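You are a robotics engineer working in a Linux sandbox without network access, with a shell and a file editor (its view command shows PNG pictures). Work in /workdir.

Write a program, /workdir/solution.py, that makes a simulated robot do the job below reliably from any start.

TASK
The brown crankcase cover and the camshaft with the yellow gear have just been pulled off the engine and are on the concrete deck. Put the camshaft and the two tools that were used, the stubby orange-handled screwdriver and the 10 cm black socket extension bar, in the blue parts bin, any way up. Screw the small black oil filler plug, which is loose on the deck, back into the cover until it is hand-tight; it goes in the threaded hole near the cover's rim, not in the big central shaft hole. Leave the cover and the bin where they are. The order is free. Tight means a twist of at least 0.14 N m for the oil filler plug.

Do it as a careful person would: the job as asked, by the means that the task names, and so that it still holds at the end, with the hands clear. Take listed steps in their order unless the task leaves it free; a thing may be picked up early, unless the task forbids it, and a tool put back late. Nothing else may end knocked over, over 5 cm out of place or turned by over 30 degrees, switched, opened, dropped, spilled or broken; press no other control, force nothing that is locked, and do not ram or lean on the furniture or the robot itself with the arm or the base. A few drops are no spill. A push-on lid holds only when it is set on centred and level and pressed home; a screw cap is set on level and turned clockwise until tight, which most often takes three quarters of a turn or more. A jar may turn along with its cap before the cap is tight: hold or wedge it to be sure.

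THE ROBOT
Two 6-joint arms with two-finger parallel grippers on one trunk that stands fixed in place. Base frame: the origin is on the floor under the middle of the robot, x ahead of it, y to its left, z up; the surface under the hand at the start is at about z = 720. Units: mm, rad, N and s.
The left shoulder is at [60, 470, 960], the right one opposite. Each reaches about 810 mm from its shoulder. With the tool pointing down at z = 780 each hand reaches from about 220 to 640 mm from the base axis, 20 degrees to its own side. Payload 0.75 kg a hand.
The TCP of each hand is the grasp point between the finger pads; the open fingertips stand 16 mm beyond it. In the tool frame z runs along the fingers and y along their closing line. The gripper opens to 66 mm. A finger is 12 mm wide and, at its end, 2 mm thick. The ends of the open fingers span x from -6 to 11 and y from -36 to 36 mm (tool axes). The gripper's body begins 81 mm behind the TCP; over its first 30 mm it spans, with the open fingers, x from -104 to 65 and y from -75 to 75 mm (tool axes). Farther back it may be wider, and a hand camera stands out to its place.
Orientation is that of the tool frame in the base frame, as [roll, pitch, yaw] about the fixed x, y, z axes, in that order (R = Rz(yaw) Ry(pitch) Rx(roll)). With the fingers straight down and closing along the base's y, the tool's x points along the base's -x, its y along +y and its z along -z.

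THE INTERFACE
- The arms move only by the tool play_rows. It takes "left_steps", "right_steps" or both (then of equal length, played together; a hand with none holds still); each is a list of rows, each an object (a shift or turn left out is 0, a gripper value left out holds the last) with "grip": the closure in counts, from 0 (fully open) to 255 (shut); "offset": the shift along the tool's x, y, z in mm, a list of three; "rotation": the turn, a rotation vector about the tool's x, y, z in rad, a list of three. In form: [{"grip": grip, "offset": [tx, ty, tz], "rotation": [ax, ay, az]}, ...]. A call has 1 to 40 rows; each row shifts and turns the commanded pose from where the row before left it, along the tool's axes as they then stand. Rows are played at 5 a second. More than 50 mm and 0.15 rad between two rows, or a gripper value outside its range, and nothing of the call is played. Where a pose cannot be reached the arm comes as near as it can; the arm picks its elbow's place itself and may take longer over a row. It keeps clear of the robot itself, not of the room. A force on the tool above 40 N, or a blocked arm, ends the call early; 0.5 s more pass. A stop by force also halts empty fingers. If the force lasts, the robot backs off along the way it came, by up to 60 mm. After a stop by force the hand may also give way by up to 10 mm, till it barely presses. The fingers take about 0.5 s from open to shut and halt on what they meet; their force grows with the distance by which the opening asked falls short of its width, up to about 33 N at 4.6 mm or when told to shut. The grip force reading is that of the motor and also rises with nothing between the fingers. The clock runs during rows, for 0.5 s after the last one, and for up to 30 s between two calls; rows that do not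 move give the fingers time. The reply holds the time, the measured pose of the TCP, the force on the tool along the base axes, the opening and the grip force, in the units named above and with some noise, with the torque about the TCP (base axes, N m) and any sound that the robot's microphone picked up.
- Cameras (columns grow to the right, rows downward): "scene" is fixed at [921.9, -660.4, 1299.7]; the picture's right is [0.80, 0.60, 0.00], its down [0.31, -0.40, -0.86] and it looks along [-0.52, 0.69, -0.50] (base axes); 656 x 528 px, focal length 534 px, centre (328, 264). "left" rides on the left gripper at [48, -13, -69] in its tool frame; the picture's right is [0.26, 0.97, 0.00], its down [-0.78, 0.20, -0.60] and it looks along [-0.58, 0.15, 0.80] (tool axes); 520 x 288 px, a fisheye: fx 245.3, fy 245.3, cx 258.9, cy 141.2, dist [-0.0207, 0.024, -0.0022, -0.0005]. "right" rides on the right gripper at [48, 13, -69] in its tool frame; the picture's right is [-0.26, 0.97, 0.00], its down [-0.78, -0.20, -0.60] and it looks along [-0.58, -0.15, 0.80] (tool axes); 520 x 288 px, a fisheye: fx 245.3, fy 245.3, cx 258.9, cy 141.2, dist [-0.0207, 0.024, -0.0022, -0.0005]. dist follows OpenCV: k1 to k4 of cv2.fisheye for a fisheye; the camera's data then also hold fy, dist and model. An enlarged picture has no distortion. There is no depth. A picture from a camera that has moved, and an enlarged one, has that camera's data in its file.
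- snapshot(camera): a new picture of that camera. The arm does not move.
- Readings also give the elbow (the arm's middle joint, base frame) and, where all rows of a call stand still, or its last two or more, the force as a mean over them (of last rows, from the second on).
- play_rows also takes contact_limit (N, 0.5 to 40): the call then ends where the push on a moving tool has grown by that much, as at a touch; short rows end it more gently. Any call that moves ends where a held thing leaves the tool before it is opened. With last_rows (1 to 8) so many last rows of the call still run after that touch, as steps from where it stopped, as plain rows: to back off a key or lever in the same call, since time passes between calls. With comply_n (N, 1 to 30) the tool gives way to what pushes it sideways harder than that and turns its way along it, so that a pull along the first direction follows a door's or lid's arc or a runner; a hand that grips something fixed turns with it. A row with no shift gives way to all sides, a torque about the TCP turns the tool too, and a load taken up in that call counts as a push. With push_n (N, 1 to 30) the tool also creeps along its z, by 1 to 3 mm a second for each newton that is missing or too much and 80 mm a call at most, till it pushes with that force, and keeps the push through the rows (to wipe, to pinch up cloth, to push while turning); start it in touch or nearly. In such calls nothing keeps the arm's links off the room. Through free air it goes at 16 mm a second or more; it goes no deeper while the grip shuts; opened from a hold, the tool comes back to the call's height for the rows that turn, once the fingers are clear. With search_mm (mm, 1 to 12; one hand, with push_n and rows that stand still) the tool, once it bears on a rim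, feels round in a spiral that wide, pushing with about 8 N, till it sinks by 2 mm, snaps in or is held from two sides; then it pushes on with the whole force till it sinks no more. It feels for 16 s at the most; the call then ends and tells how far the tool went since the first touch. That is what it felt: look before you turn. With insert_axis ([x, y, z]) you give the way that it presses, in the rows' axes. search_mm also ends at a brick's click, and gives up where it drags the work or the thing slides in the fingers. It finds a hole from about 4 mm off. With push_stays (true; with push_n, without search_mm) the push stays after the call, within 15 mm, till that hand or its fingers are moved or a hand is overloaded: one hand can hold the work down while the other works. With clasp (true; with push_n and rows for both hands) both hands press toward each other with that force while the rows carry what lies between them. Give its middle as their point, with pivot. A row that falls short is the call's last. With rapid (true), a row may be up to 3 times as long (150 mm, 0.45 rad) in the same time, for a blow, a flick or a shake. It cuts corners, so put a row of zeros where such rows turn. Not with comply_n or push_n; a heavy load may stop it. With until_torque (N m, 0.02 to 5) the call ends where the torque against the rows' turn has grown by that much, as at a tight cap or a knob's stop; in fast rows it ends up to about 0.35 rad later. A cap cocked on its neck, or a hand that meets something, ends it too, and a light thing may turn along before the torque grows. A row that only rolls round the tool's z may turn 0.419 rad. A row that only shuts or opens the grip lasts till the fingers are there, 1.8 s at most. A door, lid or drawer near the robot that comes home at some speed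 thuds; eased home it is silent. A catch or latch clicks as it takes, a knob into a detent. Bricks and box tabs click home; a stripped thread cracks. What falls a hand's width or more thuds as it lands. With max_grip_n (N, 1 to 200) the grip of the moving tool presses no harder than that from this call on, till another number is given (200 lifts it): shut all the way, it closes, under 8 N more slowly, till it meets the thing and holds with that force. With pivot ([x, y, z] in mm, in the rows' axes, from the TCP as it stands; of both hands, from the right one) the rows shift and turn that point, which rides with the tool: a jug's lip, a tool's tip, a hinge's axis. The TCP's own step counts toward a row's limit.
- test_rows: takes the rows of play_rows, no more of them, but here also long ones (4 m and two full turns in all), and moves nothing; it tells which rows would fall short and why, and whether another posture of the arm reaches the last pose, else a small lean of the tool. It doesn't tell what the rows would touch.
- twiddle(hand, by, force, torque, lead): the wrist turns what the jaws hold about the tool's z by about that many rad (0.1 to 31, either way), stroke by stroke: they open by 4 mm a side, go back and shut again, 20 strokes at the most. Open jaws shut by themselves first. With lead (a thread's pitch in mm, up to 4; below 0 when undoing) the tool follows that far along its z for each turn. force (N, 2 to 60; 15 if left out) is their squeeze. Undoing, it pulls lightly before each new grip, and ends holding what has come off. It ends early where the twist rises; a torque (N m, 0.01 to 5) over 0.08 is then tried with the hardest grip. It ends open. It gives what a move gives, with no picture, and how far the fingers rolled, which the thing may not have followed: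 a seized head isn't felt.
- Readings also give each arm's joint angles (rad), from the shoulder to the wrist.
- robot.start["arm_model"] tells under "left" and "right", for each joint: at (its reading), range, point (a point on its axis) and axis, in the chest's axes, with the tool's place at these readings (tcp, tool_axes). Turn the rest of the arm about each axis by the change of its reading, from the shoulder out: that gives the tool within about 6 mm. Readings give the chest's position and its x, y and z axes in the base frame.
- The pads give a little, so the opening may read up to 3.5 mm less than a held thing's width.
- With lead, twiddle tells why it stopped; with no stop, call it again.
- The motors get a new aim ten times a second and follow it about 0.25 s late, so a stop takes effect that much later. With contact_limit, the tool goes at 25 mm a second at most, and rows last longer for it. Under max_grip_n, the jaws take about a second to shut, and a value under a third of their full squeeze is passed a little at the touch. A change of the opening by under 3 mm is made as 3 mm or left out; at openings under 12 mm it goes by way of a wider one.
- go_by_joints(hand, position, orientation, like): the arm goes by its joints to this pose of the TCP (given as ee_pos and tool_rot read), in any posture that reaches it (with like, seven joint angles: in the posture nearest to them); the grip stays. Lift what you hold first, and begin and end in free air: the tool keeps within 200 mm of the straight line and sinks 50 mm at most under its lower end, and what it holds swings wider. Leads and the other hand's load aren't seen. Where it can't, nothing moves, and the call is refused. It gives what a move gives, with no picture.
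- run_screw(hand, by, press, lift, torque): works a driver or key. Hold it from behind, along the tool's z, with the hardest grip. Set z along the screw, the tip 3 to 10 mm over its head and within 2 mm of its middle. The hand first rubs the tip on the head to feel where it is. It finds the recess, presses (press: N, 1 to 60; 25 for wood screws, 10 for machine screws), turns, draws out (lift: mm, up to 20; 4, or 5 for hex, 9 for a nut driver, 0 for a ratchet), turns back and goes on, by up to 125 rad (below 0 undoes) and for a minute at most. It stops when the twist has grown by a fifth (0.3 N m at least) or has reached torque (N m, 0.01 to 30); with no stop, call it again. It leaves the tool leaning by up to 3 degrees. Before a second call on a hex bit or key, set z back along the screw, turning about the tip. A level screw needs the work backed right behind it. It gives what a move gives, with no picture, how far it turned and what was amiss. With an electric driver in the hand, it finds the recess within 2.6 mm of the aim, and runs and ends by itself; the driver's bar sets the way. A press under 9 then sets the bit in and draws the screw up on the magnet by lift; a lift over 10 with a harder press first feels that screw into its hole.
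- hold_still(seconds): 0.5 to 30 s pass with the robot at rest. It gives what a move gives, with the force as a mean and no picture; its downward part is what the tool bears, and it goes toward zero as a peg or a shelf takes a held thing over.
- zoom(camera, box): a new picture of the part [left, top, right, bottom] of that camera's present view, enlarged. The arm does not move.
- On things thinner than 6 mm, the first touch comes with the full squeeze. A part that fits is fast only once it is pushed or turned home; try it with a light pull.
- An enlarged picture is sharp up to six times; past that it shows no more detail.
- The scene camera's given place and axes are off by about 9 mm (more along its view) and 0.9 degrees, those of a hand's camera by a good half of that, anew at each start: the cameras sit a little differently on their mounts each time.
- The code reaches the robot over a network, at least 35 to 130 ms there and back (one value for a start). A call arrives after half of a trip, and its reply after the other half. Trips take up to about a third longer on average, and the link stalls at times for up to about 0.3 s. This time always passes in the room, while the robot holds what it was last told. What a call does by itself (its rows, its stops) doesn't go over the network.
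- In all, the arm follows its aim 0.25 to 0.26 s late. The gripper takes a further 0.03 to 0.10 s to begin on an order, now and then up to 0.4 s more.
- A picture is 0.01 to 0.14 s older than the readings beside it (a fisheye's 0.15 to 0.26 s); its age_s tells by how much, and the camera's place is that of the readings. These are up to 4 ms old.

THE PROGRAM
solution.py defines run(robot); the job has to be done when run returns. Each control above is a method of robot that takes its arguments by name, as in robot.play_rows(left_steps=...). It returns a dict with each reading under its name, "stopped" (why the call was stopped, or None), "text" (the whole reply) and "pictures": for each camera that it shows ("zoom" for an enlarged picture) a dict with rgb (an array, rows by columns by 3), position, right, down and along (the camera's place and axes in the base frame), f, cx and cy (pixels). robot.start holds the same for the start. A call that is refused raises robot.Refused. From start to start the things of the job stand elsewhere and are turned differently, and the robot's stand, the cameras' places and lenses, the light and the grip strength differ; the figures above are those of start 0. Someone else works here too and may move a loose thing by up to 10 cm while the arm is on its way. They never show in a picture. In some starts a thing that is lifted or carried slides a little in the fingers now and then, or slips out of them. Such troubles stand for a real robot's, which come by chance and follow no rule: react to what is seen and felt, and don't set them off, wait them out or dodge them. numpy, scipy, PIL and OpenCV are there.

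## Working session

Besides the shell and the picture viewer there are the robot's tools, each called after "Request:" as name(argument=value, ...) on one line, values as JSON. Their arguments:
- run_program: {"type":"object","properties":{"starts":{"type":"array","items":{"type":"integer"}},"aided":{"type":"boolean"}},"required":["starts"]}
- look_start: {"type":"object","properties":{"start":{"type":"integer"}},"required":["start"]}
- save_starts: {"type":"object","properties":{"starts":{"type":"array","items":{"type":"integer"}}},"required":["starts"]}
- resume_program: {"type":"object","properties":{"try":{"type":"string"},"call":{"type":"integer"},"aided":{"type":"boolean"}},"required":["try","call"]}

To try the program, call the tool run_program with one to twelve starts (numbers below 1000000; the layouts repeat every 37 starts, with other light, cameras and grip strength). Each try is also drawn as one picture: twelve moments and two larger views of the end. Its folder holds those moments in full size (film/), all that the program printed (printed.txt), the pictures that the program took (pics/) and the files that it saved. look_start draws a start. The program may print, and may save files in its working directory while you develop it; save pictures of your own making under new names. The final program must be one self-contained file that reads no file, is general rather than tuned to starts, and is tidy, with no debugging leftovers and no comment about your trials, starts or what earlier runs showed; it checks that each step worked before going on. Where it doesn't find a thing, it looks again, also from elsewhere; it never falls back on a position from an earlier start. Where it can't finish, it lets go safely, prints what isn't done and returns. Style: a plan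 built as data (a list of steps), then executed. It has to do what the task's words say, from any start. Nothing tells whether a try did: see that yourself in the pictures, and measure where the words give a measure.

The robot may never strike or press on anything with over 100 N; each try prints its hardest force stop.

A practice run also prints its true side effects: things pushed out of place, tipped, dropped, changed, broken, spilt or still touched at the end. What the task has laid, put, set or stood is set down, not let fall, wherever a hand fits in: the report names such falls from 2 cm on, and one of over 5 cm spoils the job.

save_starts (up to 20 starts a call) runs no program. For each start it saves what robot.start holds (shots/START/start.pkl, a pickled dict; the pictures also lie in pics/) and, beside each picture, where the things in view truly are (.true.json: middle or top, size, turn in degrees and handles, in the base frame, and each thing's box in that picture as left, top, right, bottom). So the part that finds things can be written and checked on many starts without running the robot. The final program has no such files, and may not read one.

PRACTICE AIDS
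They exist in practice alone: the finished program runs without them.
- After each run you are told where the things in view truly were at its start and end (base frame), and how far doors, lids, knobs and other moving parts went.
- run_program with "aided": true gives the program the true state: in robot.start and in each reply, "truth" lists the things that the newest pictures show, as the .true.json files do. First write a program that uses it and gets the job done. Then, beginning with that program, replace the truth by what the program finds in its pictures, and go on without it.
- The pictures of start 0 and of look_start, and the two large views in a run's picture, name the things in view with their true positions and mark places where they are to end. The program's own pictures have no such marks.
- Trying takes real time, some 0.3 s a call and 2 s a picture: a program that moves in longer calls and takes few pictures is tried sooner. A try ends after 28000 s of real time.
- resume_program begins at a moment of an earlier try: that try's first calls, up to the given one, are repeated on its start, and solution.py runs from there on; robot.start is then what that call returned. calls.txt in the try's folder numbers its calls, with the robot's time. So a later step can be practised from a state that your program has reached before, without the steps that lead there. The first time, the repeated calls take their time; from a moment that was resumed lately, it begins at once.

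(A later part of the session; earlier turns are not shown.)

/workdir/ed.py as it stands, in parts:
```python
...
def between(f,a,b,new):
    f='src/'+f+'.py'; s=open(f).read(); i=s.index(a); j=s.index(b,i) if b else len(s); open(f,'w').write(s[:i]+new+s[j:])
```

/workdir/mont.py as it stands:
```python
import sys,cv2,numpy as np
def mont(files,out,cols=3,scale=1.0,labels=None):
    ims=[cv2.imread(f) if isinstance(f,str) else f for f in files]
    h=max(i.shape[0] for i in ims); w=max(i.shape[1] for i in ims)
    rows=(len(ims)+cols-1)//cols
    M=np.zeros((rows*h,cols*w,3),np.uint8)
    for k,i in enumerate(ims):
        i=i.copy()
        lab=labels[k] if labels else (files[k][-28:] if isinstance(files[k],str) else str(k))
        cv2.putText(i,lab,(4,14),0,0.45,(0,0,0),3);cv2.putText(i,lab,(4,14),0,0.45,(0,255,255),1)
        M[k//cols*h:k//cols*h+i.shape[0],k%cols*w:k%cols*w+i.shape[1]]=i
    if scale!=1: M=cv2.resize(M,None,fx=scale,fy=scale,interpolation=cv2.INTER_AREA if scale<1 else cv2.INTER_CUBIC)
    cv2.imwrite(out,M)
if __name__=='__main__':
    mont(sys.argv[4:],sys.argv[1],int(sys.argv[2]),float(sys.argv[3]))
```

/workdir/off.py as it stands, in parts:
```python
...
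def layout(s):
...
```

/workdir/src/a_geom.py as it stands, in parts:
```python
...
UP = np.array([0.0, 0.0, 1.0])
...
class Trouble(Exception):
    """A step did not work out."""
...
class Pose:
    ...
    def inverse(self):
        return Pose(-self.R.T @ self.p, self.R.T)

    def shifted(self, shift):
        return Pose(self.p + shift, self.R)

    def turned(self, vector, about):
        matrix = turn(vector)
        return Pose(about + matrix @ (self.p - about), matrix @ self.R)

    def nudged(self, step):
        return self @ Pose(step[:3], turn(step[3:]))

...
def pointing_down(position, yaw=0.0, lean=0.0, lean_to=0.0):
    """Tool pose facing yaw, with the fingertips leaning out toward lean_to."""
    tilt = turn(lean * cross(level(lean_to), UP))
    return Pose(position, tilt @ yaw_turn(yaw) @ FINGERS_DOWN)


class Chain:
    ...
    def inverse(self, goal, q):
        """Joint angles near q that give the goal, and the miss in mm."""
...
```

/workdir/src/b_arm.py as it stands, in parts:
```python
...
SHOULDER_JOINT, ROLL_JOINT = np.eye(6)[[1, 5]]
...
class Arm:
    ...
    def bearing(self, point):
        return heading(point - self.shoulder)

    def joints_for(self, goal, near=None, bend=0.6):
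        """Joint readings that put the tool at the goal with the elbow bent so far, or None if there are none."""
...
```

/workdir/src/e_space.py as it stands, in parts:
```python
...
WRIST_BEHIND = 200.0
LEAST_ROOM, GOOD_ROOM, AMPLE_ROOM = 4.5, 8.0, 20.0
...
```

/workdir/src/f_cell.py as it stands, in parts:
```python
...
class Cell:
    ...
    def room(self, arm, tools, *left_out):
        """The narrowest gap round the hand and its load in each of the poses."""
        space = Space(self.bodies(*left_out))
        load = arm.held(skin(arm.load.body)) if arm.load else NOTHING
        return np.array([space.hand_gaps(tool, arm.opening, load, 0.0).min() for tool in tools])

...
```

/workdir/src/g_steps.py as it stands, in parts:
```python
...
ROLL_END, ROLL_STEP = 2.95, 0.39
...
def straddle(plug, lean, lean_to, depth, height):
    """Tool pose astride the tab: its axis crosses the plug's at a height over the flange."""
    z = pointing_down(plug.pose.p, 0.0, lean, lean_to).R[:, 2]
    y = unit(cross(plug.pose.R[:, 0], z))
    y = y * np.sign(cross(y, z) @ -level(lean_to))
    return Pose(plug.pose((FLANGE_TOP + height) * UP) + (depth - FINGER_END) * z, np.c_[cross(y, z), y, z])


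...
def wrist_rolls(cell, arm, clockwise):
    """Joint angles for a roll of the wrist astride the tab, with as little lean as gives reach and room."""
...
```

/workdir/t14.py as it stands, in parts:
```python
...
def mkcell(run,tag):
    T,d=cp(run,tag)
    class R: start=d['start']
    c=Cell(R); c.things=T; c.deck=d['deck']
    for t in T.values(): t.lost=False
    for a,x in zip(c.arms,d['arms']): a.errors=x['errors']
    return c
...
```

```bash
cd /workdir && cat src/x_dbg.py t14.py t15.py off.py b.sh ed.py; cat src/x_exp10.py
```

```text
import pickle, time as _t, traceback
np.set_printoptions(precision=1,suppress=True,linewidth=200)
CALLS=[0]; CELL_=[None]
def trace(*a):
    with open('log.txt','a') as f: print('[%d %.0fs]'%(CALLS[0],CELL_[0].state['time_s']),*a,file=f)
_init=Cell.__init__
def _i(self,robot): _init(self,robot); CELL_[0]=self
Cell.__init__=_i
_call=Cell.call
LAST={}; KEY=dict(bar='extension bar',screwdriver='stubby screwdriver',camshaft='camshaft',plug='oil filler plug')
def where(): return '>'.join(f.name for f in traceback.extract_stack()[:-2] if f.name not in('_c','run','attempt','<module>','play','lead','_ld','_run_module_as_main','_run_code'))[-45:]
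_lead=Arm.lead
def _ld(self,path,free=True):
    names=[f.name for f in traceback.extract_stack()]
    if free and 'engage' not in names and 'enter_hole' not in names:
        out=[t for t in self.cell.things.values() if t.pose and 'pick' in names and 'travel' not in names and np.linalg.norm(t.centre-self.pose.p)<130 and t.lying and t is min(self.cell.things.values(),key=lambda u:np.linalg.norm((u.centre-self.tool_at(path[-1]).p)[:2]) if u.pose and u.lying else 1e9)]
        sp=Space(self.cell.bodies(*out)); load=self.held(skin(self.load.body)) if self.load else NOTHING
        g=[sp.hand_gaps(self.tool_at(q),self.opening,load).min() for q in path]
        if min(g)<3.5: trace('TIGHT',np.round([g[0],min(g),g[-1]],1),np.argmin(g),len(g),where())
    return _lead(self,path,free)
Arm.lead=_ld
def _c(self,name,**k):
    CALLS[0]+=1; r=_call(self,name,**k)
    if r: trace('STOPPED',r.split(';')[0].split('(the read')[0],where())
    tx=self.state['text']
    for a in self.arms:
        F=np.linalg.norm(a.reading('ft_force'))
        if F>28: trace('FORCE',a.hand,round(F),a.reading('ft_force'),'q2 %.2f'%a.q[2],where())
    held=[KEY[a.load.name] for a in self.arms if a.load]
    for t in self.state.get('truth',[]):
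        if 'centre' in t and t['name'] in list(KEY.values())+['parts bin','crankcase cover']:
            n=t['name']; c=np.array(t['centre'],float)
            if n in LAST and n not in held and np.linalg.norm(c-LAST[n])>5: trace('MOVED',n,LAST[n],c,'t',t.get('tilt'),where()); LAST[n]=c
            if n not in LAST or n in held: LAST[n]=c
    for l in tx.split('\n'):
        if 'sound' in l.lower() or 'heard' in l.lower() or 'short' in l.lower(): trace('TEXT',l[:200])
    return r
Cell.call=_c
_look=Arm.look
VIEWS=[]
def _l(self,*a,**k):
    CALLS[0]+=1; v=_look(self,*a,**k); VIEWS.append((CALLS[0],v)); return v
Arm.look=_l
def plain(v): return dict(clear=v.clear,rgb=v.rgb,hand=v.hand,q=v.q,p=v.pose.p,R=v.pose.R,f=v.f,centre=v.centre,rp=v.read_pose.p,rR=v.read_pose.R)
def checkpoint(cell,tag):
    P=lambda p:p and (p.p,p.R)
    d=dict(start={k:v for k,v in cell.first.items()} if hasattr(cell,'first') else cell.robot.start,calls=CALLS[0],deck=cell.deck,
      arms=[dict(errors=a.errors,drift=a.drift,stickiness=a.stickiness,aim=a.aim,load=a.load and a.load.name,held=P(a.held)) for a in cell.arms],
      things={n:(P(t.pose),t.lost) for n,t in cell.things.items()})
    pickle.dump(d,open(f'cp_{tag}.pkl','wb'))
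def restore(robot,path,tag_lost=False):
    d=pickle.load(open(path,'rb')); now=robot.start
    class Rb: start=d['start']
    cell=Cell(Rb); cell.robot=robot; cell.state=now; cell.first=d['start']; cell.deck=d['deck']; CALLS[0]=d['calls']
    P=lambda p:p and Pose(*p)
    for n,(p,b) in d['things'].items(): cell.things[n].pose=P(p); cell.things[n].lost=b and tag_lost
    for a,x in zip(cell.arms,d['arms']):
        a.robot=robot; a.adrift=False; a.errors,a.drift,a.stickiness,a.aim=x['errors'],x['drift'],x['stickiness'],x['aim']; a.load=x['load'] and cell.things[x['load']]; a.held=P(x['held'])
    return cell
def dump_views(): pickle.dump({'views':[dict(plain(v),n=n) for n,v in VIEWS]},open('data.pkl','wb'))
def tr(cell,*names):
    for t in cell.state.get('truth',[]):
        if t['name'] in names: print('    TRUE',{k:v for k,v in t.items() if k not in('size','box')})
def truth(cell):
    o=''
    for t in cell.state.get('truth',[]):
        if t['name'] in('oil filler plug','crankcase cover'): o+='| %s %d,%d,%d y%d t%d '%(t['name'][:3],*t['centre'],t['yaw'],t['tilt'])
    return o

_attempt=attempt
def attempt(cell,action,*a):
    r=_attempt(cell,action,*a)
    if r: trace('TROUBLE',str(r)[:70])
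    return r
_run=run
def run(robot):
    try: _run(robot)
    except Exception: traceback.print_exc(file=__import__('sys').stdout)
    dump_views()
exec(open('t12.py').read())
def trace(*a): pass
def mkcell(run,tag):
    T,d=cp(run,tag)
    class R: start=d['start']
    c=Cell(R); c.things=T; c.deck=d['deck']
    for t in T.values(): t.lost=False
    for a,x in zip(c.arms,d['arms']): a.errors=x['errors']
    return c
if __name__=='__main__':
  for s in (14,29,20,31,6,17):
    c=mkcell(f'023_start{s}',4); p=c.things['plug']; a=min(c.arms,key=lambda a:np.linalg.norm(a.shoulder-p.centre)); o=f'{s} {a.hand} {p.pose.p} foot {a.errors[6:9]} '
    for b in(.3,.45,.6):
        for lean in np.radians(range(70)):
            q=a.joints_for(straddle(p,lean,a.bearing(p.centre),8.5-7.5*lean,12+2*lean),bend=b)
            if q is not None: break
        o+=f'| {b}: {np.degrees(lean):.0f} q4={q[4]:.2f} '
    print(o)
exec(open('t14.py').read().split("if __name__")[0])
L=lambda P:round(np.degrees(np.arccos(min(1,-P.R[2,2]))))
for s in (14,29,20,17):
    c=mkcell(f'023_start{s}',4); p=c.things['plug']; cv=c.things['cover']; a=min(c.arms,key=lambda a:np.linalg.norm(a.shoulder-p.centre)); c.state=dict(c.state); c.state[a.hand+'_grip_width']=20
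    p0,c0=p.pose,cv.pose
    for out in (0,15):
        o=f'{s} +{out}'; t0=time.time()
        for ph in(0,20,-20,45,90,135):
            d=out*level(a.bearing(p0.p)); p.pose=p0.turned(np.radians(ph)*UP,p0.p).shifted(d); cv.pose=c0.shifted(d); o+=f' | {ph}:'
            try: r=wrist_rolls(c,a,-a.side*ROLL_JOINT); o+=f' spin l{L(a.tool_at(r[0]))} n{len(r)}'
            except Trouble: o+=' NOSPIN'
            try: g=firm_grip(c,a,np.radians(18)); o+=f' firm l{L(g)} s{abs(g.R[2,1]):.2f}'
            except Trouble: o+=' NOFIRM'
        print(o,'%.0fs'%(time.time()-t0))
exec(open('lib.py').read())
import json
def layout(s):
    st=pickle.load(open(f'shots/{s}/start.pkl','rb')); Tr={}
    for c in ['scene','left','right']:
        for t in json.load(open(f'shots/{s}/pics/000_{c}.true.json'))['things']:
            if 'centre' in t: Tr[t['name']]=t
    class R: start=st
    class C: robot=R; state=st
    A={h:Arm(C,h) for h in HANDS}; T=make_things()
    F=lambda n:Pose([*Tr[n]['centre'][:2],720],yaw_turn(np.radians(Tr[n]['yaw'])))
    T['cover'].pose=F('crankcase cover')@Pose([-75.5,-38.4,0],yaw_turn(np.radians(32.2))); T['bin'].pose=F('parts bin'); T['camshaft'].pose=F('camshaft')
    T['screwdriver'].pose=F('stubby screwdriver')@T['screwdriver'].rests[0]; T['bar'].pose=F('extension bar')@Pose([0,0,0],yaw_turn(np.radians(-141.3)))@T['bar'].rests[0]
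    T['plug'].pose=F('oil filler plug') if 'oil filler plug' in Tr else Pose([*(T['cover'].centre[:2]*(1,0)+(0,T['cover'].centre[1]-175)),720])
    return A,T
lean=lambda P:np.degrees(np.arccos(min(1,-P.R[2,2])))
def one(s):
    A,T=layout(s); o=f'{s:2d}'; t0=time.time()
    for n in('bar','screwdriver','camshaft','plug'):
        t=T[n]; others=[x.pose(p) for x in T.values() if x is not t for p in x.body]
        site=Site(T['cover'].pose.shifted(THREAD_START*UP),(0,0),(0,0),True) if n=='plug' else Site(T['bin'].pose.shifted(BIN_FLOOR*UP),BIN_AREA,(0,45) if n=='camshaft' else (0,-45))
        M=[m for m in(plan_move(a,t,site,others) for a in A.values() if max(np.linalg.norm((p-a.shoulder)[:2]) for p in(t.centre,site.spot.p))<790) if m]
        if not M: o+=f' | {n[:3]} NONE'+' '*27; continue
        m=min(M,key=lambda m:m.cost); w=t.hold.width; held=m.grasp.inverse()@t.pose; t.pose=m.place@held; b=T['bin'].pose.inverse()(t.centre)
        sp=Space(others); r=sp.hand_gaps(m.grasp,w+18).min(),sp.hand_gaps(m.place,w+12,held(skin(t.body)) if n!='plug' else NOTHING).min()
        o+=f' | {n[:3]} {m.arm.hand[0]} {m.cost:3.0f} l{lean(m.grasp):2.0f}/{lean(m.place):2.0f} r{r[0]:2.0f}/{r[1]:2.0f}'+(f' ({b[0]:3.0f},{b[1]:3.0f},{t.pose(t.corners)[:,2].min()-724:2.0f},{t.centre[2]-724-t.rests[0](t.middle)[2]:2.0f})' if n!='plug' else '')
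        if n in('bar','screwdriver'): ax=t.pose.R[:,2]; t.pose=t.set_down(yaw_turn(heading(ax))@t.rests[0].R,np.r_[t.centre[:2],724])
    return o+' %.0fs'%(time.time()-t0)
if __name__=='__main__':
    from multiprocessing import Pool
    for o in Pool().imap(one,[int(a) for a in sys.argv[1:]] or range(37)): print(o,flush=True)
#!/bin/bash
cd /workdir; cat src/[a-h]_*.py src/x_dbg.py src/$1.py > solution.py; python3 -c "import ast;ast.parse(open('solution.py').read())"
def sub(f,a,b,n=1):
    f='src/'+f+'.py'; s=open(f).read(); assert s.count(a)>=1,(f,a); assert n!=1 or s.count(a)==1,(f,a,s.count(a)); open(f,'w').write(s.replace(a,b))
def between(f,a,b,new):
    f='src/'+f+'.py'; s=open(f).read(); i=s.index(a); j=s.index(b,i) if b else len(s); open(f,'w').write(s[:i]+new+s[j:])
def run(robot):
    cell=restore(robot,'/workdir/runs/023_start6/cp_1.pkl')
    for k in range(1): put_in_bin(cell,'screwdriver')
    dump_views()
```

```bash
cd /workdir && export OMP_NUM_THREADS=1 OPENBLAS_NUM_THREADS=1 && cat lib.py | head -20; cat t12.py | head -20; cat > t16.py <<'E'
exec(open('t14.py').read().split("if __name__")[0])
L=lambda P:round(np.degrees(np.arccos(min(1,-P.R[2,2]))))
s=17
c=mkcell(f'023_start{s}',4); p=c.things['plug']; cv=c.things['cover']; a=min(c.arms,key=lambda a:np.linalg.norm(a.shoulder-p.centre)); c.state=dict(c.state); c.state[a.hand+'_grip_width']=20
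p0=p.pose
print(a.hand,p0.p,a.shoulder,np.degrees(a.bearing(p0.p)),a.chain.limits)
for ph in (0,45):
  p.pose=p0.turned(np.radians(ph)*UP,p0.p)
  for lean in np.radians(range(0,60,6)):
    o=f'{ph} {np.degrees(lean):.0f}'
    for lt in (a.bearing(p.centre),np.pi):
        g=straddle(p,lean,lt,8.5-7.5*lean,12+2*lean)
        q=a.joints_for(g,bend=0.78)
        o+=f' | {q if q is None else q.round(2)}'
        if q is not None:
            cw=-a.side*ROLL_JOINT
            first = max((q @ cw + ROLL_END + 0.3) % np.pi - ROLL_END - 0.3, -ROLL_END)
            rolls = [q + (roll - q @ cw) * cw for roll in np.arange(first, ROLL_END, ROLL_STEP)]
            o+=str(c.room(a,map(a.tool_at,rolls),p).round())
    print(o)
E
python3 t16.py
```

```text
import pickle,sys,glob,time
for f in sorted(glob.glob('src/[a-w]_*.py')): exec(open(f).read())
from mont import mont
np.set_printoptions(precision=1,suppress=True,linewidth=170)
def unplain(d):
    v=View.__new__(View); v.rgb=d['rgb'];v.hand=d['hand'];v.q=d['q'];v.pose=Pose(d['p'],d['R']);v.f=d['f'];v.centre=d['centre'];v.read_pose=Pose(d['rp'],d['rR']); v.tints={}; v.clear=d.get('clear',np.ones(v.rgb.shape[:2],np.uint8)); return v
def data(s):
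    D=pickle.load(open(f'runs/{s}/data.pkl','rb'))
    for k,v in D.items():
        if isinstance(v,list) and v and isinstance(v[0],dict) and 'rgb' in v[0]: D[k]=[unplain(x) for x in v]
    if 'start' in D:
        class R: start=D['start']
        class C: robot=R; state=R.start
        D['arms']={h:Arm(C,h) for h in HANDS}
        for h,a in D['arms'].items(): a.errors=D['errors'][h]
        for k,V in D.items():
            if isinstance(V,list) and V and isinstance(V[0],View):
                for v in V:
                    if v.clear.all() and v.hand:
                        a=D['arms'][v.hand]; tool=v.pose@a.camera_at(Pose([0,0,0])).inverse()
exec(open('lib.py').read())
def cp(run,tag):
    d=pickle.load(open(f'runs/{run}/cp_{tag}.pkl','rb')); T=make_things()
    for n,(p,b) in d['things'].items(): T[n].pose=p and Pose(*p)
    return T,d
def views(run):
    D=pickle.load(open(f'runs/{run}/data.pkl','rb')); return {x['n']:unplain(x) for x in D['views']}
def arm_of(d,i):
    class R: start=d['start']
    class C: robot=R; state=R.start
    a=Arm(C,HANDS[i]); a.errors=d['arms'][i]['errors']; return a
def gam(im,g=0.55): return (255*(im/255.)**g).astype(np.uint8)
def crop(v,c,rad,im,n=400):
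    r=1.3*rad*v.f/np.linalg.norm(v.pose.p-c); c=v.project(c); k=n/2/r
    M=np.array([[k,0,n/2-k*c[0]],[0,k,n/2-k*c[1]]]); return cv2.warpAffine(im,M,(n,n),flags=cv2.INTER_CUBIC),M
def dbg(v,t,pose,g=0.7,n=400):
    im,M=crop(v,pose(t.middle),t.radius,gam(bgr(v),g),n)
    for c,parts in t.layers:
        P,nn=outline(v,parts,pose)
        if len(P)<2: continue
right [ 253.8 -360.2  768.5] [  60.1 -469.9  960.6] 29.52576761959137 [[-3.1  3.1]
 [-1.8  1.2]
 [ 0.   3.1]
 [-3.1  3.1]
 [-1.8  2.2]
 [-3.1  3.1]]
0 0 | [0.5 0.  2.6 0.  0.5 1. ][-12. -12.  -7.  -6.  -5.   5.   2.   4.   2.  -1.  -7.  -6.  -5.] | [ 0.5  0.   2.6  0.   0.5 -2.1][-12. -12.  -7.  -6.  -5.   5.   2.   4.   2.  -1.  -7.  -6.  -5.]
0 6 | [ 0.5 -0.   2.6  0.   0.4  1. ][-19. -16. -15. -15. -14.  -5.  -7.  -5.  -7. -10. -15. -15. -13.] | [ 0.5  0.1  2.5  0.1  0.6 -2.2][-2. -0.  2.  3.  4. 12. 11. 13. 11.  8.  2.  3.  4. -3.]
0 12 | [ 0.5 -0.1  2.7  0.   0.3  1. ][-28. -20. -23. -24. -22. -13. -16. -14. -16. -19. -23. -23. -21.] | [ 0.4  0.1  2.4  0.1  0.8 -2.3][ 6. 11. 12. 12. 12. 12. 13. 13. 13. 12. 11. 12. 11.  7.]
0 18 | None | [ 0.4  0.2  2.4  0.2  0.9 -2.3][11. 11. 11. 12. 12. 12. 14. 14. 13. 12. 12. 12. 11. 11.]
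0 24 | None | [ 0.4  0.2  2.3  0.2  1.  -2.3][11. 11. 11. 12. 12. 13. 14. 15. 13. 12. 12. 11. 11. 11.]
0 30 | None | [ 0.4  0.3  2.2  0.2  1.1 -2.3][11. 10. 11. 11. 12. 13. 15. 15. 13. 12. 12. 11. 10. 11.]
0 36 | None | [ 0.3  0.4  2.2  0.2  1.2 -2.3][11. 10. 11. 11. 12. 13. 16. 15. 13. 12. 12. 11. 10. 11.]
0 42 | None | [ 0.3  0.5  2.1  0.2  1.3 -2.3][11. 10. 11. 11. 12. 14. 17. 16. 13. 12. 12. 11. 10. 11.]
0 48 | None | [ 0.3  0.5  2.   0.2  1.4 -2.2][10. 10. 11. 11. 12. 14. 18. 16. 13. 12. 12. 10. 10. 11.]
0 54 | None | [ 0.3  0.6  2.   0.2  1.5 -2.2][10. 10. 12. 11. 13. 10. 12. 10. 13. 12. 12. 10. 10. 12.]
45 0 | [0.5 0.  2.6 0.  0.5 0.3][-12. -12. -12. -12.  -7.  -6.  -5.   5.   2.   4.   2.  -1.  -7.  -6.  -5.] | [ 0.5  0.   2.6  0.   0.5 -2.9][-12. -12. -12. -12.  -7.  -6.  -5.   5.   2.   4.   2.  -1.  -7.  -6.  -5.]
45 6 | [ 0.5 -0.   2.6  0.   0.4  0.3][-23. -22. -20. -16. -15. -15. -14.  -5.  -7.  -5.  -7. -10. -15. -15. -14.] | None
45 12 | [ 0.5 -0.1  2.7  0.   0.3  0.3][-35. -33. -28. -21. -23. -24. -22. -13. -16. -14. -16. -19. -23. -23. -21.] | None
45 18 | None | None
45 24 | None | None
45 30 | None | None
45 36 | None | None
45 42 | None | None
45 48 | None | None
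45 54 | None | None
```

```bash
cd /workdir && export OMP_NUM_THREADS=1 OPENBLAS_NUM_THREADS=1 && cat > /tmp/e.py <<'E'
from ed import *
between('g_steps','def wrist_rolls','def spin_plug','''def wrist_rolls(cell, arm, clockwise):
    """Joint angles for a roll of the wrist astride the tab, with as little lean as gives reach and room."""
    plug, options = cell.things["plug"], []
    for lean, lean_to, flip in itertools.product(np.radians(range(0, 60, 2)), (arm.bearing(plug.centre), np.pi), (0, np.pi)):
        tool = straddle(plug, lean, lean_to, 8.5 - 7.5 * lean, 12 + 2 * lean).nudged([0, 0, 0, 0, 0, flip])
        q = arm.joints_for(tool, bend=0.75)
        if q is not None:
            first = max((q @ clockwise + ROLL_END + 0.3) % np.pi - ROLL_END - 0.3, -ROLL_END)
            rolls = [q + (roll - q @ clockwise) * clockwise for roll in np.arange(first, ROLL_END, ROLL_STEP)]
            gaps = cell.room(arm, map(arm.tool_at, rolls), plug)
            if gaps.min() > GOOD_ROOM:
                return rolls
            options.append(rolls[:np.cumprod(gaps > LEAST_ROOM + 1).sum()])
    if max(map(len, options), default=0) < 3:
        raise Trouble(f"the {arm.hand} arm cannot get at the plug")
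    return max(options, key=len)


''')
E
python3 /tmp/e.py 2>&1 || PYTHONPATH=. python3 /tmp/e.py; python3 t15.py
```

```text
14 +0 | 0: spin l44 n16 firm l54 s0.00 | 20: spin l44 n9 firm l54 s0.00 | -20: spin l44 n15 firm l48 s0.36 | 45: spin l44 n10 firm l48 s0.49 | 90: spin l44 n12 firm l45 s0.70 | 135: spin l44 n14 firm l51 s0.62 5s
14 +15 | 0: spin l50 n16 firm l54 s0.23 | 20: spin l50 n9 firm l54 s0.23 | -20: spin l50 n15 firm l54 s0.57 | 45: spin l50 n10 firm l54 s0.66 | 90: spin l50 n12 firm l51 s0.77 | 135: spin l50 n13 firm l54 s0.73 6s
29 +0 | 0: spin l44 n16 firm l54 s0.00 | 20: spin l44 n9 firm l54 s0.00 | -20: spin l44 n15 firm l48 s0.36 | 45: spin l44 n10 firm l57 s0.47 | 90: spin l44 n12 firm l45 s0.70 | 135: spin l44 n14 firm l51 s0.62 5s
29 +15 | 0: spin l50 n16 firm l54 s0.23 | 20: spin l50 n9 firm l54 s0.23 | -20: spin l50 n15 firm l54 s0.57 | 45: spin l50 n11 firm l57 s0.61 | 90: spin l50 n12 firm l54 s0.80 | 135: spin l50 n14 firm l54 s0.73 6s
20 +0 | 0: spin l40 n16 firm l48 s0.00 | 20: spin l40 n9 firm l51 s0.00 | -20: spin l40 n15 firm l48 s0.19 | 45: spin l40 n10 firm l48 s0.36 | 90: spin l40 n12 firm l42 s0.66 | 135: spin l40 n14 firm l45 s0.54 5s
20 +15 | 0: spin l44 n16 firm l54 s0.00 | 20: spin l44 n9 firm l54 s0.00 | -20: spin l44 n15 firm l51 s0.39 | 45: spin l44 n11 firm l57 s0.47 | 90: spin l44 n12 firm l45 s0.70 | 135: spin l44 n14 firm l51 s0.62 6s
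17 +0 | 0: spin l14 n14 firm l12 s0.00 | 20: spin l14 n15 firm l12 s0.00 | -20: spin l14 n13 firm l21 s0.00 | 45: spin l14 n16 firm l3 s0.00 | 90: spin l14 n10 firm l15 s0.00 | 135: spin l14 n12 firm l9 s0.14 7s
17 +15 | 0: spin l12 n14 firm l6 s0.00 | 20: spin l12 n15 firm l3 s0.00 | -20: spin l10 n13 firm l6 s0.00 | 45: spin l12 n16 firm l3 s0.00 | 90: spin l12 n10 firm l3 s0.00 | 135: spin l12 n12 firm l6 s0.00 3s
```

```bash
cd /workdir && export OMP_NUM_THREADS=1 OPENBLAS_NUM_THREADS=1 && ./b.sh x_none && time python3 off.py > /tmp/off.txt 2>&1; cat /tmp/off.txt | cut -c1-190
```

```text
 0 | bar NONE                            | scr l  15 l14/41 r20/ 8 ( -9, -4, 0,29) | cam l   7 l37/37 r20/15 (-10, 40, 0, 0) | plu r   2 l23/23 r18/11 13s
 1 | bar l   3 l11/18 r20/ 8 (  1,-29, 4,10) | scr l  10 l36/25 r12/ 8 (-13,-43, 0,24) | cam l   2 l13/13 r20/17 (  4, 39, 0, 0) | plu r   2 l23/23 r20/11 19s
 2 | bar l   1 l 8/11 r20/ 8 (  1,-47, 0, 7) | scr l   5 l27/ 5 r20/ 8 ( -2,-16, 0,17) | cam l   2 l 6/ 6 r20/18 ( -0, 37, 0, 0) | plu r   3 l23/23 r12/11 19s
 3 | bar l   2 l 4/ 8 r20/10 ( -2,-42, 0, 9) | scr l   5 l30/ 0 r20/ 8 (-10,-26, 0,15) | cam l   4 l24/24 r20/16 (  9, 20, 0, 0) | plu r   2 l23/23 r20/11 19s
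 4 | bar l   2 l 9/10 r14/ 8 ( -4,-39, 0,13) | scr l   6 l11/15 r18/ 8 (  4, -8, 0,21) | cam l   2 l15/15 r20/17 ( -9, 36, 0, 0) | plu r   2 l23/23 r20/11 20s
 5 | bar l   2 l12/ 7 r20/ 9 ( -2,-46, 0,14) | scr l   3 l26/10 r20/ 8 (  2,-20, 0,11) | cam l   3 l17/17 r20/17 (  6, 26, 0, 0) | plu r   2 l23/23 r20/11 19s
 6 | bar l   2 l 7/ 9 r20/ 8 ( -2, -8, 0, 8) | scr l   7 l23/17 r13/ 9 ( -2,-33, 0,12) | cam l   2 l13/13 r20/17 ( -7, 38, 0, 0) | plu r   6 l34/34 r12/11 19s
 7 | bar l   1 l11/ 3 r18/ 8 ( -1,-26, 0, 9) | scr l   2 l19/11 r20/ 8 (  4,-55, 0,14) | cam l   3 l15/15 r20/18 ( -7,  9, 0, 0) | plu r   2 l23/23 r20/11 20s
 8 | bar NONE                            | scr l  17 l21/42 r20/ 8 ( 13, 27, 0,35) | cam l  13 l45/45 r20/ 9 (-16, 13, 0, 0) | plu r   2 l23/23 r14/11 15s
 9 | bar l   2 l 9/ 9 r20/ 8 ( -0,-53, 0,12) | scr l   5 l18/17 r20/ 8 ( -6,-66, 0,20) | cam l   5 l25/25 r20/16 ( -9,-11, 0, 0) | plu r   2 l23/23 r20/11 18s
10 | bar l   8 l17/26 r20/ 8 (  4,-33, 0,17) | scr l   8 l21/25 r20/ 8 (  7,-54, 0,24) | cam l   9 l41/41 r20/14 (  6, -4, 0, 0) | plu r   5 l34/34 r20/11 18s
11 | bar l   1 l 8/ 9 r20/ 9 (  1,-59, 0, 7) | scr l   7 l32/ 2 r10/ 8 ( 15,-28, 0,17) | cam l   3 l22/22 r20/16 ( 10, 31, 0, 0) | plu r   4 l30/30 r20/11 18s
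12 | bar l   2 l10/12 r20/ 8 ( -2,-47, 0,14) | scr l   4 l26/20 r20/ 8 (  1,-21, 0,12) | cam l   5 l30/30 r20/17 (  9, 28, 0, 0) | plu r   3 l23/23 r13/11 18s
13 | bar l   2 l 7/16 r20/ 8 ( -2,-51, 0,15) | scr l   7 l30/21 r20/ 8 ( -3, -0, 0,17) | cam l   7 l19/19 r20/13 (  6,-78,-0,-0) | plu r   2 l23/23 r20/11 17s
14 | bar l   7 l11/17 r20/ 8 (  3,-28, 0,20) | scr l   6 l17/17 r20/ 8 (  1,-47, 0,18) | cam l   4 l25/25 r20/15 ( 10, 37, 0, 0) | plu r  10 l47/47 r20/11 16s
15 | bar l   9 l 6/26 r20/ 8 ( -1, -7, 0,18) | scr l   8 l12/30 r20/ 8 ( -2,-21, 0,19) | cam l   5 l29/29 r20/15 ( 10, 39, 0, 0) | plu r   2 l23/23 r20/11 17s
16 | bar l   2 l 7/19 r17/ 8 ( -0,-43, 0,12) | scr l   4 l30/22 r20/ 8 (  2,-18, 0,12) | cam l   7 l21/21 r20/14 ( -8,-70, 0, 0) | plu NONE                            18s
17 | bar NONE                            | scr NONE                            | cam r   9 l43/43 r20/14 (-11,  2, 0, 0) | plu r   3 l23/23 r20/11 15s
18 | bar l  24 l19/38 r20/ 8 (  3,-26, 4,41) | scr l  17 l19/41 r18/ 8 (  5,-68, 0,31) | cam l   8 l40/40 r20/15 (-11, 31, 0, 0) | plu r   4 l31/31 r20/11 17s
19 | bar l   3 l 8/10 r20/ 9 (  2,-30, 0,14) | scr l   5 l12/23 r20/ 8 ( -4, -8, 0,19) | cam l   4 l25/25 r20/16 ( -9, 37, 0, 0) | plu r   2 l23/23 r20/11 18s
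20 | bar l   1 l10/ 6 r20/12 ( -0,-42, 0,12) | scr l   3 l15/15 r20/ 8 (  1,-16, 0,13) | cam l   3 l17/17 r20/17 (  8, 29, 0, 0) | plu r   8 l43/43 r20/11 16s
21 | bar l   1 l10/10 r20/ 8 (  1,-47, 0,11) | scr l   8 l26/19 r20/ 8 (  2,-54, 0,24) | cam l   4 l27/27 r20/16 (  9, 27, 0, 0) | plu r   2 l23/23 r20/11 17s
22 | bar l  21 l26/26 r20/ 8 ( 11, 36, 2,38) | scr l  16 l24/32 r19/ 8 ( 13, 24, 0,31) | cam l  10 l34/34 r20/ 8 (-14, 47, 0, 0) | plu r   5 l31/31 r16/11 17s
23 | bar NONE                            | scr l  22 l21/46 r 9/ 8 ( -6, -5,10,35) | cam l   7 l34/34 r20/11 ( -2, 43, 0, 0) | plu r   6 l35/35 r17/11 14s
24 | bar l  24 l22/34 r20/ 8 ( -9,-15, 0,37) | scr l  12 l27/33 r20/ 8 (-11,-33, 0,25) | cam l   5 l28/28 r20/15 (  4, 41, 0, 0) | plu r   3 l24/24 r20/11 16s
25 | bar l   3 l10/15 r20/ 8 ( -2,-51, 0,16) | scr l   7 l29/31 r14/ 8 ( -2, 17, 0,13) | cam l   6 l30/30 r20/14 ( -3,-23, 0, 0) | plu r   2 l23/23 r20/11 17s
26 | bar l   3 l12/12 r20/ 8 ( -1,-48, 0,15) | scr l   4 l20/20 r20/ 8 ( -2,-32, 0,17) | cam l   6 l34/34 r20/16 ( -9,  9, 0, 0) | plu r   3 l23/23 r12/11 16s
27 | bar l   4 l 3/23 r20/ 8 ( -2,-16, 0,16) | scr l   5 l21/32 r20/ 8 (  2,-49, 0,11) | cam l   3 l19/19 r20/16 (  8, 39, 0, 0) | plu r   2 l23/23 r20/11 15s
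28 | bar l  20 l20/36 r20/ 8 (  3,-57, 0,37) | scr l  14 l16/38 r20/ 8 (  9,-36, 0,31) | cam l   8 l39/39 r20/15 (-10, 23, 0, 0) | plu r   5 l33/33 r20/11 15s
29 | bar l   1 l 5/ 6 r20/ 8 (  1,-54, 0, 9) | scr l   4 l24/19 r20/ 9 (  3,  2, 0,10) | cam l   4 l23/23 r20/14 ( -9, 39, 0, 0) | plu NONE                            16s
30 | bar l  10 l13/22 r20/ 8 ( -3,-34, 0,25) | scr l   7 l14/26 r20/ 8 ( -4,-11, 0,19) | cam l   5 l28/28 r20/15 (-10, 38, 0, 0) | plu r   2 l23/23 r20/11 15s
31 | bar l   2 l17/ 4 r20/ 8 (  2,-47, 0,11) | scr l   3 l19/15 r17/ 8 ( -2,-19, 0,13) | cam l   4 l26/26 r20/16 ( -7, 24, 0, 0) | plu r   7 l39/39 r20/11 15s
32 | bar l  11 l20/19 r20/ 8 ( 10, -5, 0,27) | scr l   9 l14/30 r20/ 8 (  5,-34, 0,14) | cam l   4 l26/26 r20/16 ( 10, 40, 0, 0) | plu r   2 l23/23 r20/11 15s
33 | bar l   3 l 4/14 r20/ 9 ( -0,-57, 0,12) | scr l   3 l17/23 r18/ 9 ( -2,-33, 0,15) | cam l   5 l29/29 r20/16 (-10, 13,-0,-0) | plu r   2 l23/23 r20/11 15s
34 | bar l   4 l14/18 r13/ 8 (  2,-42, 0,16) | scr l   5 l11/25 r14/ 8 ( -3,-27, 0,18) | cam l   6 l33/33 r20/16 (-10, 16, 0, 0) | plu r   2 l23/23 r20/11 15s
35 | bar l   4 l 8/16 r14/ 8 ( -2,-11, 7,16) | scr l   7 l21/13 r20/ 8 ( -6,-39, 0,26) | cam l   3 l23/23 r20/16 (  9, 27, 0, 0) | plu r   2 l23/23 r20/11 15s
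36 | bar l   9 l13/20 r20/ 8 (  4,-28, 0,24) | scr l   7 l13/24 r20/ 8 (  4,-14, 0,20) | cam l   6 l32/32 r20/15 ( 11, 29, 0, 0) | plu r   2 l23/23 r19/11 15s
real	5m15.485s
user	10m2.651s
sys	0m10.767s
```

```bash
cd /workdir && export OMP_NUM_THREADS=1 OPENBLAS_NUM_THREADS=1 && diff <(grep -n -A12 "def joints_for" src_v2/b_arm.py) <(grep -n -A12 "def joints_for" src/b_arm.py); diff <(grep -A8 "^def strain" src_v2/e_space.py) <(grep -A8 "^def strain" src/e_space.py); cat > t17.py <<'E'
exec(open('off.py').read().split("if __name__")[0])
A,T=layout(0); a=A['left']
print(a.chain.limits, a.shoulder)
np.set_printoptions(precision=2)
for h in (-100,-50,0,50):
  o=f'wrist dz {h}: '
  for r in (540,560,570,580,585,590,595,600):
    w=a.shoulder+np.array([np.sqrt(r*r-h*h),0,h])
    g=pointing_down(w,0,0.5,0); g=g.shifted(WRIST_BEHIND*g.R[:,2])
    q,m=a.chain.inverse(g,np.array([0,.4,1.3,0,1.2,0]))
    o+=f' {r}: q1 {q[1]:.2f} q2 {q[2]:.2f} m{m:.0f} |'
  print(o)
E
python3 t17.py; grep -h "STOPPED\|FORCE" runs/023_start*/log.txt runs/02[45]*/log.txt | cut -c1-170 | head -40
```

```text
1,13c1,13
< 64:    def joints_for(self, goal, near=None, bend=0.2):
< 65-        """Joint readings that put the tool at the goal, or None if it is out of reach."""
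< 66-        if near is None:
< 67-            out = self.bearing(goal.p)
< 68-            roll = wrap(heading(goal.R[:, 1]) - np.pi / 2 - out)
< 69-            near = np.array([-self.side * out, 0.4, 1.3, 0.0, 1.2, self.side * roll])
< 70-        goal = true_foot(self.chain, self.errors).inverse() @ goal
< 71-        q, miss = self.chain.inverse(goal, near + self.errors[:6])
< 72-        q = q - self.errors[:6]
< 73-        inside = np.all((q > self.chain.limits[:, 0] + 0.07) & (q < self.chain.limits[:, 1] - 0.07))
< 74-        return q if miss < 0.1 and inside and q[2] > bend and q[4] > 0.12 else None
< 75-
< 76-    def reach(self, goal, near=None, bend=0.2):
---
> 69:    def joints_for(self, goal, near=None, bend=0.6):
> 70-        """Joint readings that put the tool at the goal with the elbow bent so far, or None if there are none."""
> 71-        if near is None:
> 72-            out = self.bearing(goal.p)
> 73-            roll = wrap(heading(goal.R[:, 1]) - np.pi / 2 - out)
> 74-            near = np.array([-self.side * out, 0.4, 1.3, 0.0, 1.2, self.side * roll])
> 75-        goal = true_foot(self.chain, self.errors).inverse() @ goal
> 76-        q, miss = self.chain.inverse(goal, near + self.errors[:6])
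> 77-        q = q - self.errors[:6]
> 78-        spare = min(0.1 * bend, 0.07)
> 79-        inside = np.all((q > self.chain.limits[:, 0] + spare) & (q < self.chain.limits[:, 1] - spare))
> 80-        return q if miss < 0.1 and inside and q[2] > bend and q[4] > 2 * spare else None
> 81-
6c6
<     return (0.002 * max(reach - 550, 0) ** 2 + 0.3 * max(reach - 590, 0) ** 1.5 + 0.1 * max(230 - reach, 0)
---
>     return (0.002 * max(reach - 550, 0) ** 2 + 0.5 * max(reach - 583, 0) ** 1.5 + 0.1 * max(230 - reach, 0)
[[-3.1  3.1]
 [-1.8  1.2]
 [ 0.   3.1]
 [-3.1  3.1]
 [-1.8  2.2]
 [-3.1  3.1]] [ 60.  469.9 960.1]
wrist dz -100:  540: q1 1.10 q2 1.14 m0 | 560: q1 1.17 q2 0.98 m0 | 570: q1 1.21 q2 0.89 m0 | 580: q1 1.26 q2 0.78 m0 | 585: q1 1.29 q2 0.72 m0 | 590: q1 1.32 q2 0.65 m0 | 595: q1 1.36 q2 0.57 m0 | 600: q1 1.41 q2 0.47 m0 |
wrist dz -50:  540: q1 1.00 q2 1.14 m0 | 560: q1 1.08 q2 0.98 m0 | 570: q1 1.12 q2 0.89 m0 | 580: q1 1.17 q2 0.78 m0 | 585: q1 1.20 q2 0.72 m0 | 590: q1 1.23 q2 0.65 m0 | 595: q1 1.27 q2 0.57 m0 | 600: q1 1.32 q2 0.47 m0 |
wrist dz 0:  540: q1 0.91 q2 1.14 m0 | 560: q1 0.99 q2 0.98 m0 | 570: q1 1.03 q2 0.89 m0 | 580: q1 1.09 q2 0.78 m0 | 585: q1 1.12 q2 0.72 m0 | 590: q1 1.15 q2 0.65 m0 | 595: q1 1.19 q2 0.57 m0 | 600: q1 1.24 q2 0.47 m0 |
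wrist dz 50:  540: q1 0.82 q2 1.14 m0 | 560: q1 0.90 q2 0.98 m0 | 570: q1 0.95 q2 0.89 m0 | 580: q1 1.00 q2 0.78 m0 | 585: q1 1.03 q2 0.72 m0 | 590: q1 1.06 q2 0.65 m0 | 595: q1 1.10 q2 0.57 m0 | 600: q1 1.16 q2 0.47 m0 |
[191 338s] STOPPED play_rows stopped in row 3 (right hand): the held thing left the tool; the commanded pose is now the measured one
[213 374s] STOPPED play_rows stopped in row 3 (right hand): the held thing left the tool; the commanded pose is now the measured one
[224 396s] STOPPED play_rows stopped in row 4 (right hand): the held thing left the tool; the commanded pose is now the measured one
[246 432s] STOPPED play_rows stopped in row 4 (right hand): the held thing left the tool; the commanded pose is now the measured one
[193 386s] STOPPED play_rows stopped in row 5 (right hand): the force on the tool passed its limit at 40 N (the readings are from after the stop); the commanded pose is n
[214 428s] STOPPED play_rows stopped in row 6 (right hand): the force on the tool passed its limit at 40 N (the readings are from after the stop); the commanded pose is n
[236 470s] STOPPED play_rows stopped in row 5 (right hand): the force on the tool passed its limit at 54 N (the readings are from after the stop); the commanded pose is n
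[286 555s] STOPPED play_rows stopped in row 5 (right hand): the force on the tool passed its limit at 58 N (the readings are from after the stop); the commanded pose is n
[295 569s] STOPPED play_rows stopped in row 5 (right hand): the force on the tool passed its limit at 56 N (the readings are from after the stop); the commanded pose is n
[303 583s] STOPPED play_rows stopped in row 5 (right hand): the force on the tool passed its limit at 62 N (the readings are from after the stop); the commanded pose is n
[311 596s] STOPPED play_rows stopped in row 5 (right hand): the force on the tool passed its limit at 58 N (the readings are from after the stop); the commanded pose is n
[197 371s] STOPPED play_rows stopped in row 3 (right hand): the force on the tool passed its limit at 40 N (the readings are from after the stop); the commanded pose is n
[222 414s] STOPPED play_rows stopped in row 3 (right hand): the force on the tool passed its limit at 40 N (the readings are from after the stop); the commanded pose is n
[237 439s] STOPPED play_rows stopped in row 2 (right hand): the force on the tool passed its limit at 40 N (the readings are from after the stop); the commanded pose is n
[252 459s] STOPPED play_rows stopped in row 3 (right hand): the force on the tool passed its limit at 40 N (the readings are from after the stop); the commanded pose is n
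[263 480s] STOPPED play_rows stopped in row 7 (right hand): the force on the tool passed its limit at 40 N (the readings are from after the stop); the commanded pose is n
[268 485s] STOPPED play_rows stopped in row 3 (right hand): the force on the tool passed its limit at 40 N (the readings are from after the stop); the commanded pose is n
[271 488s] STOPPED play_rows stopped in row 3 (right hand): the force on the tool passed its limit at 40 N (the readings are from after the stop); the commanded pose is n
[413 730s] STOPPED play_rows stopped in row 4 (left hand): the force on the tool passed its limit at 40 N (the readings are from after the stop); the commanded pose is no
```

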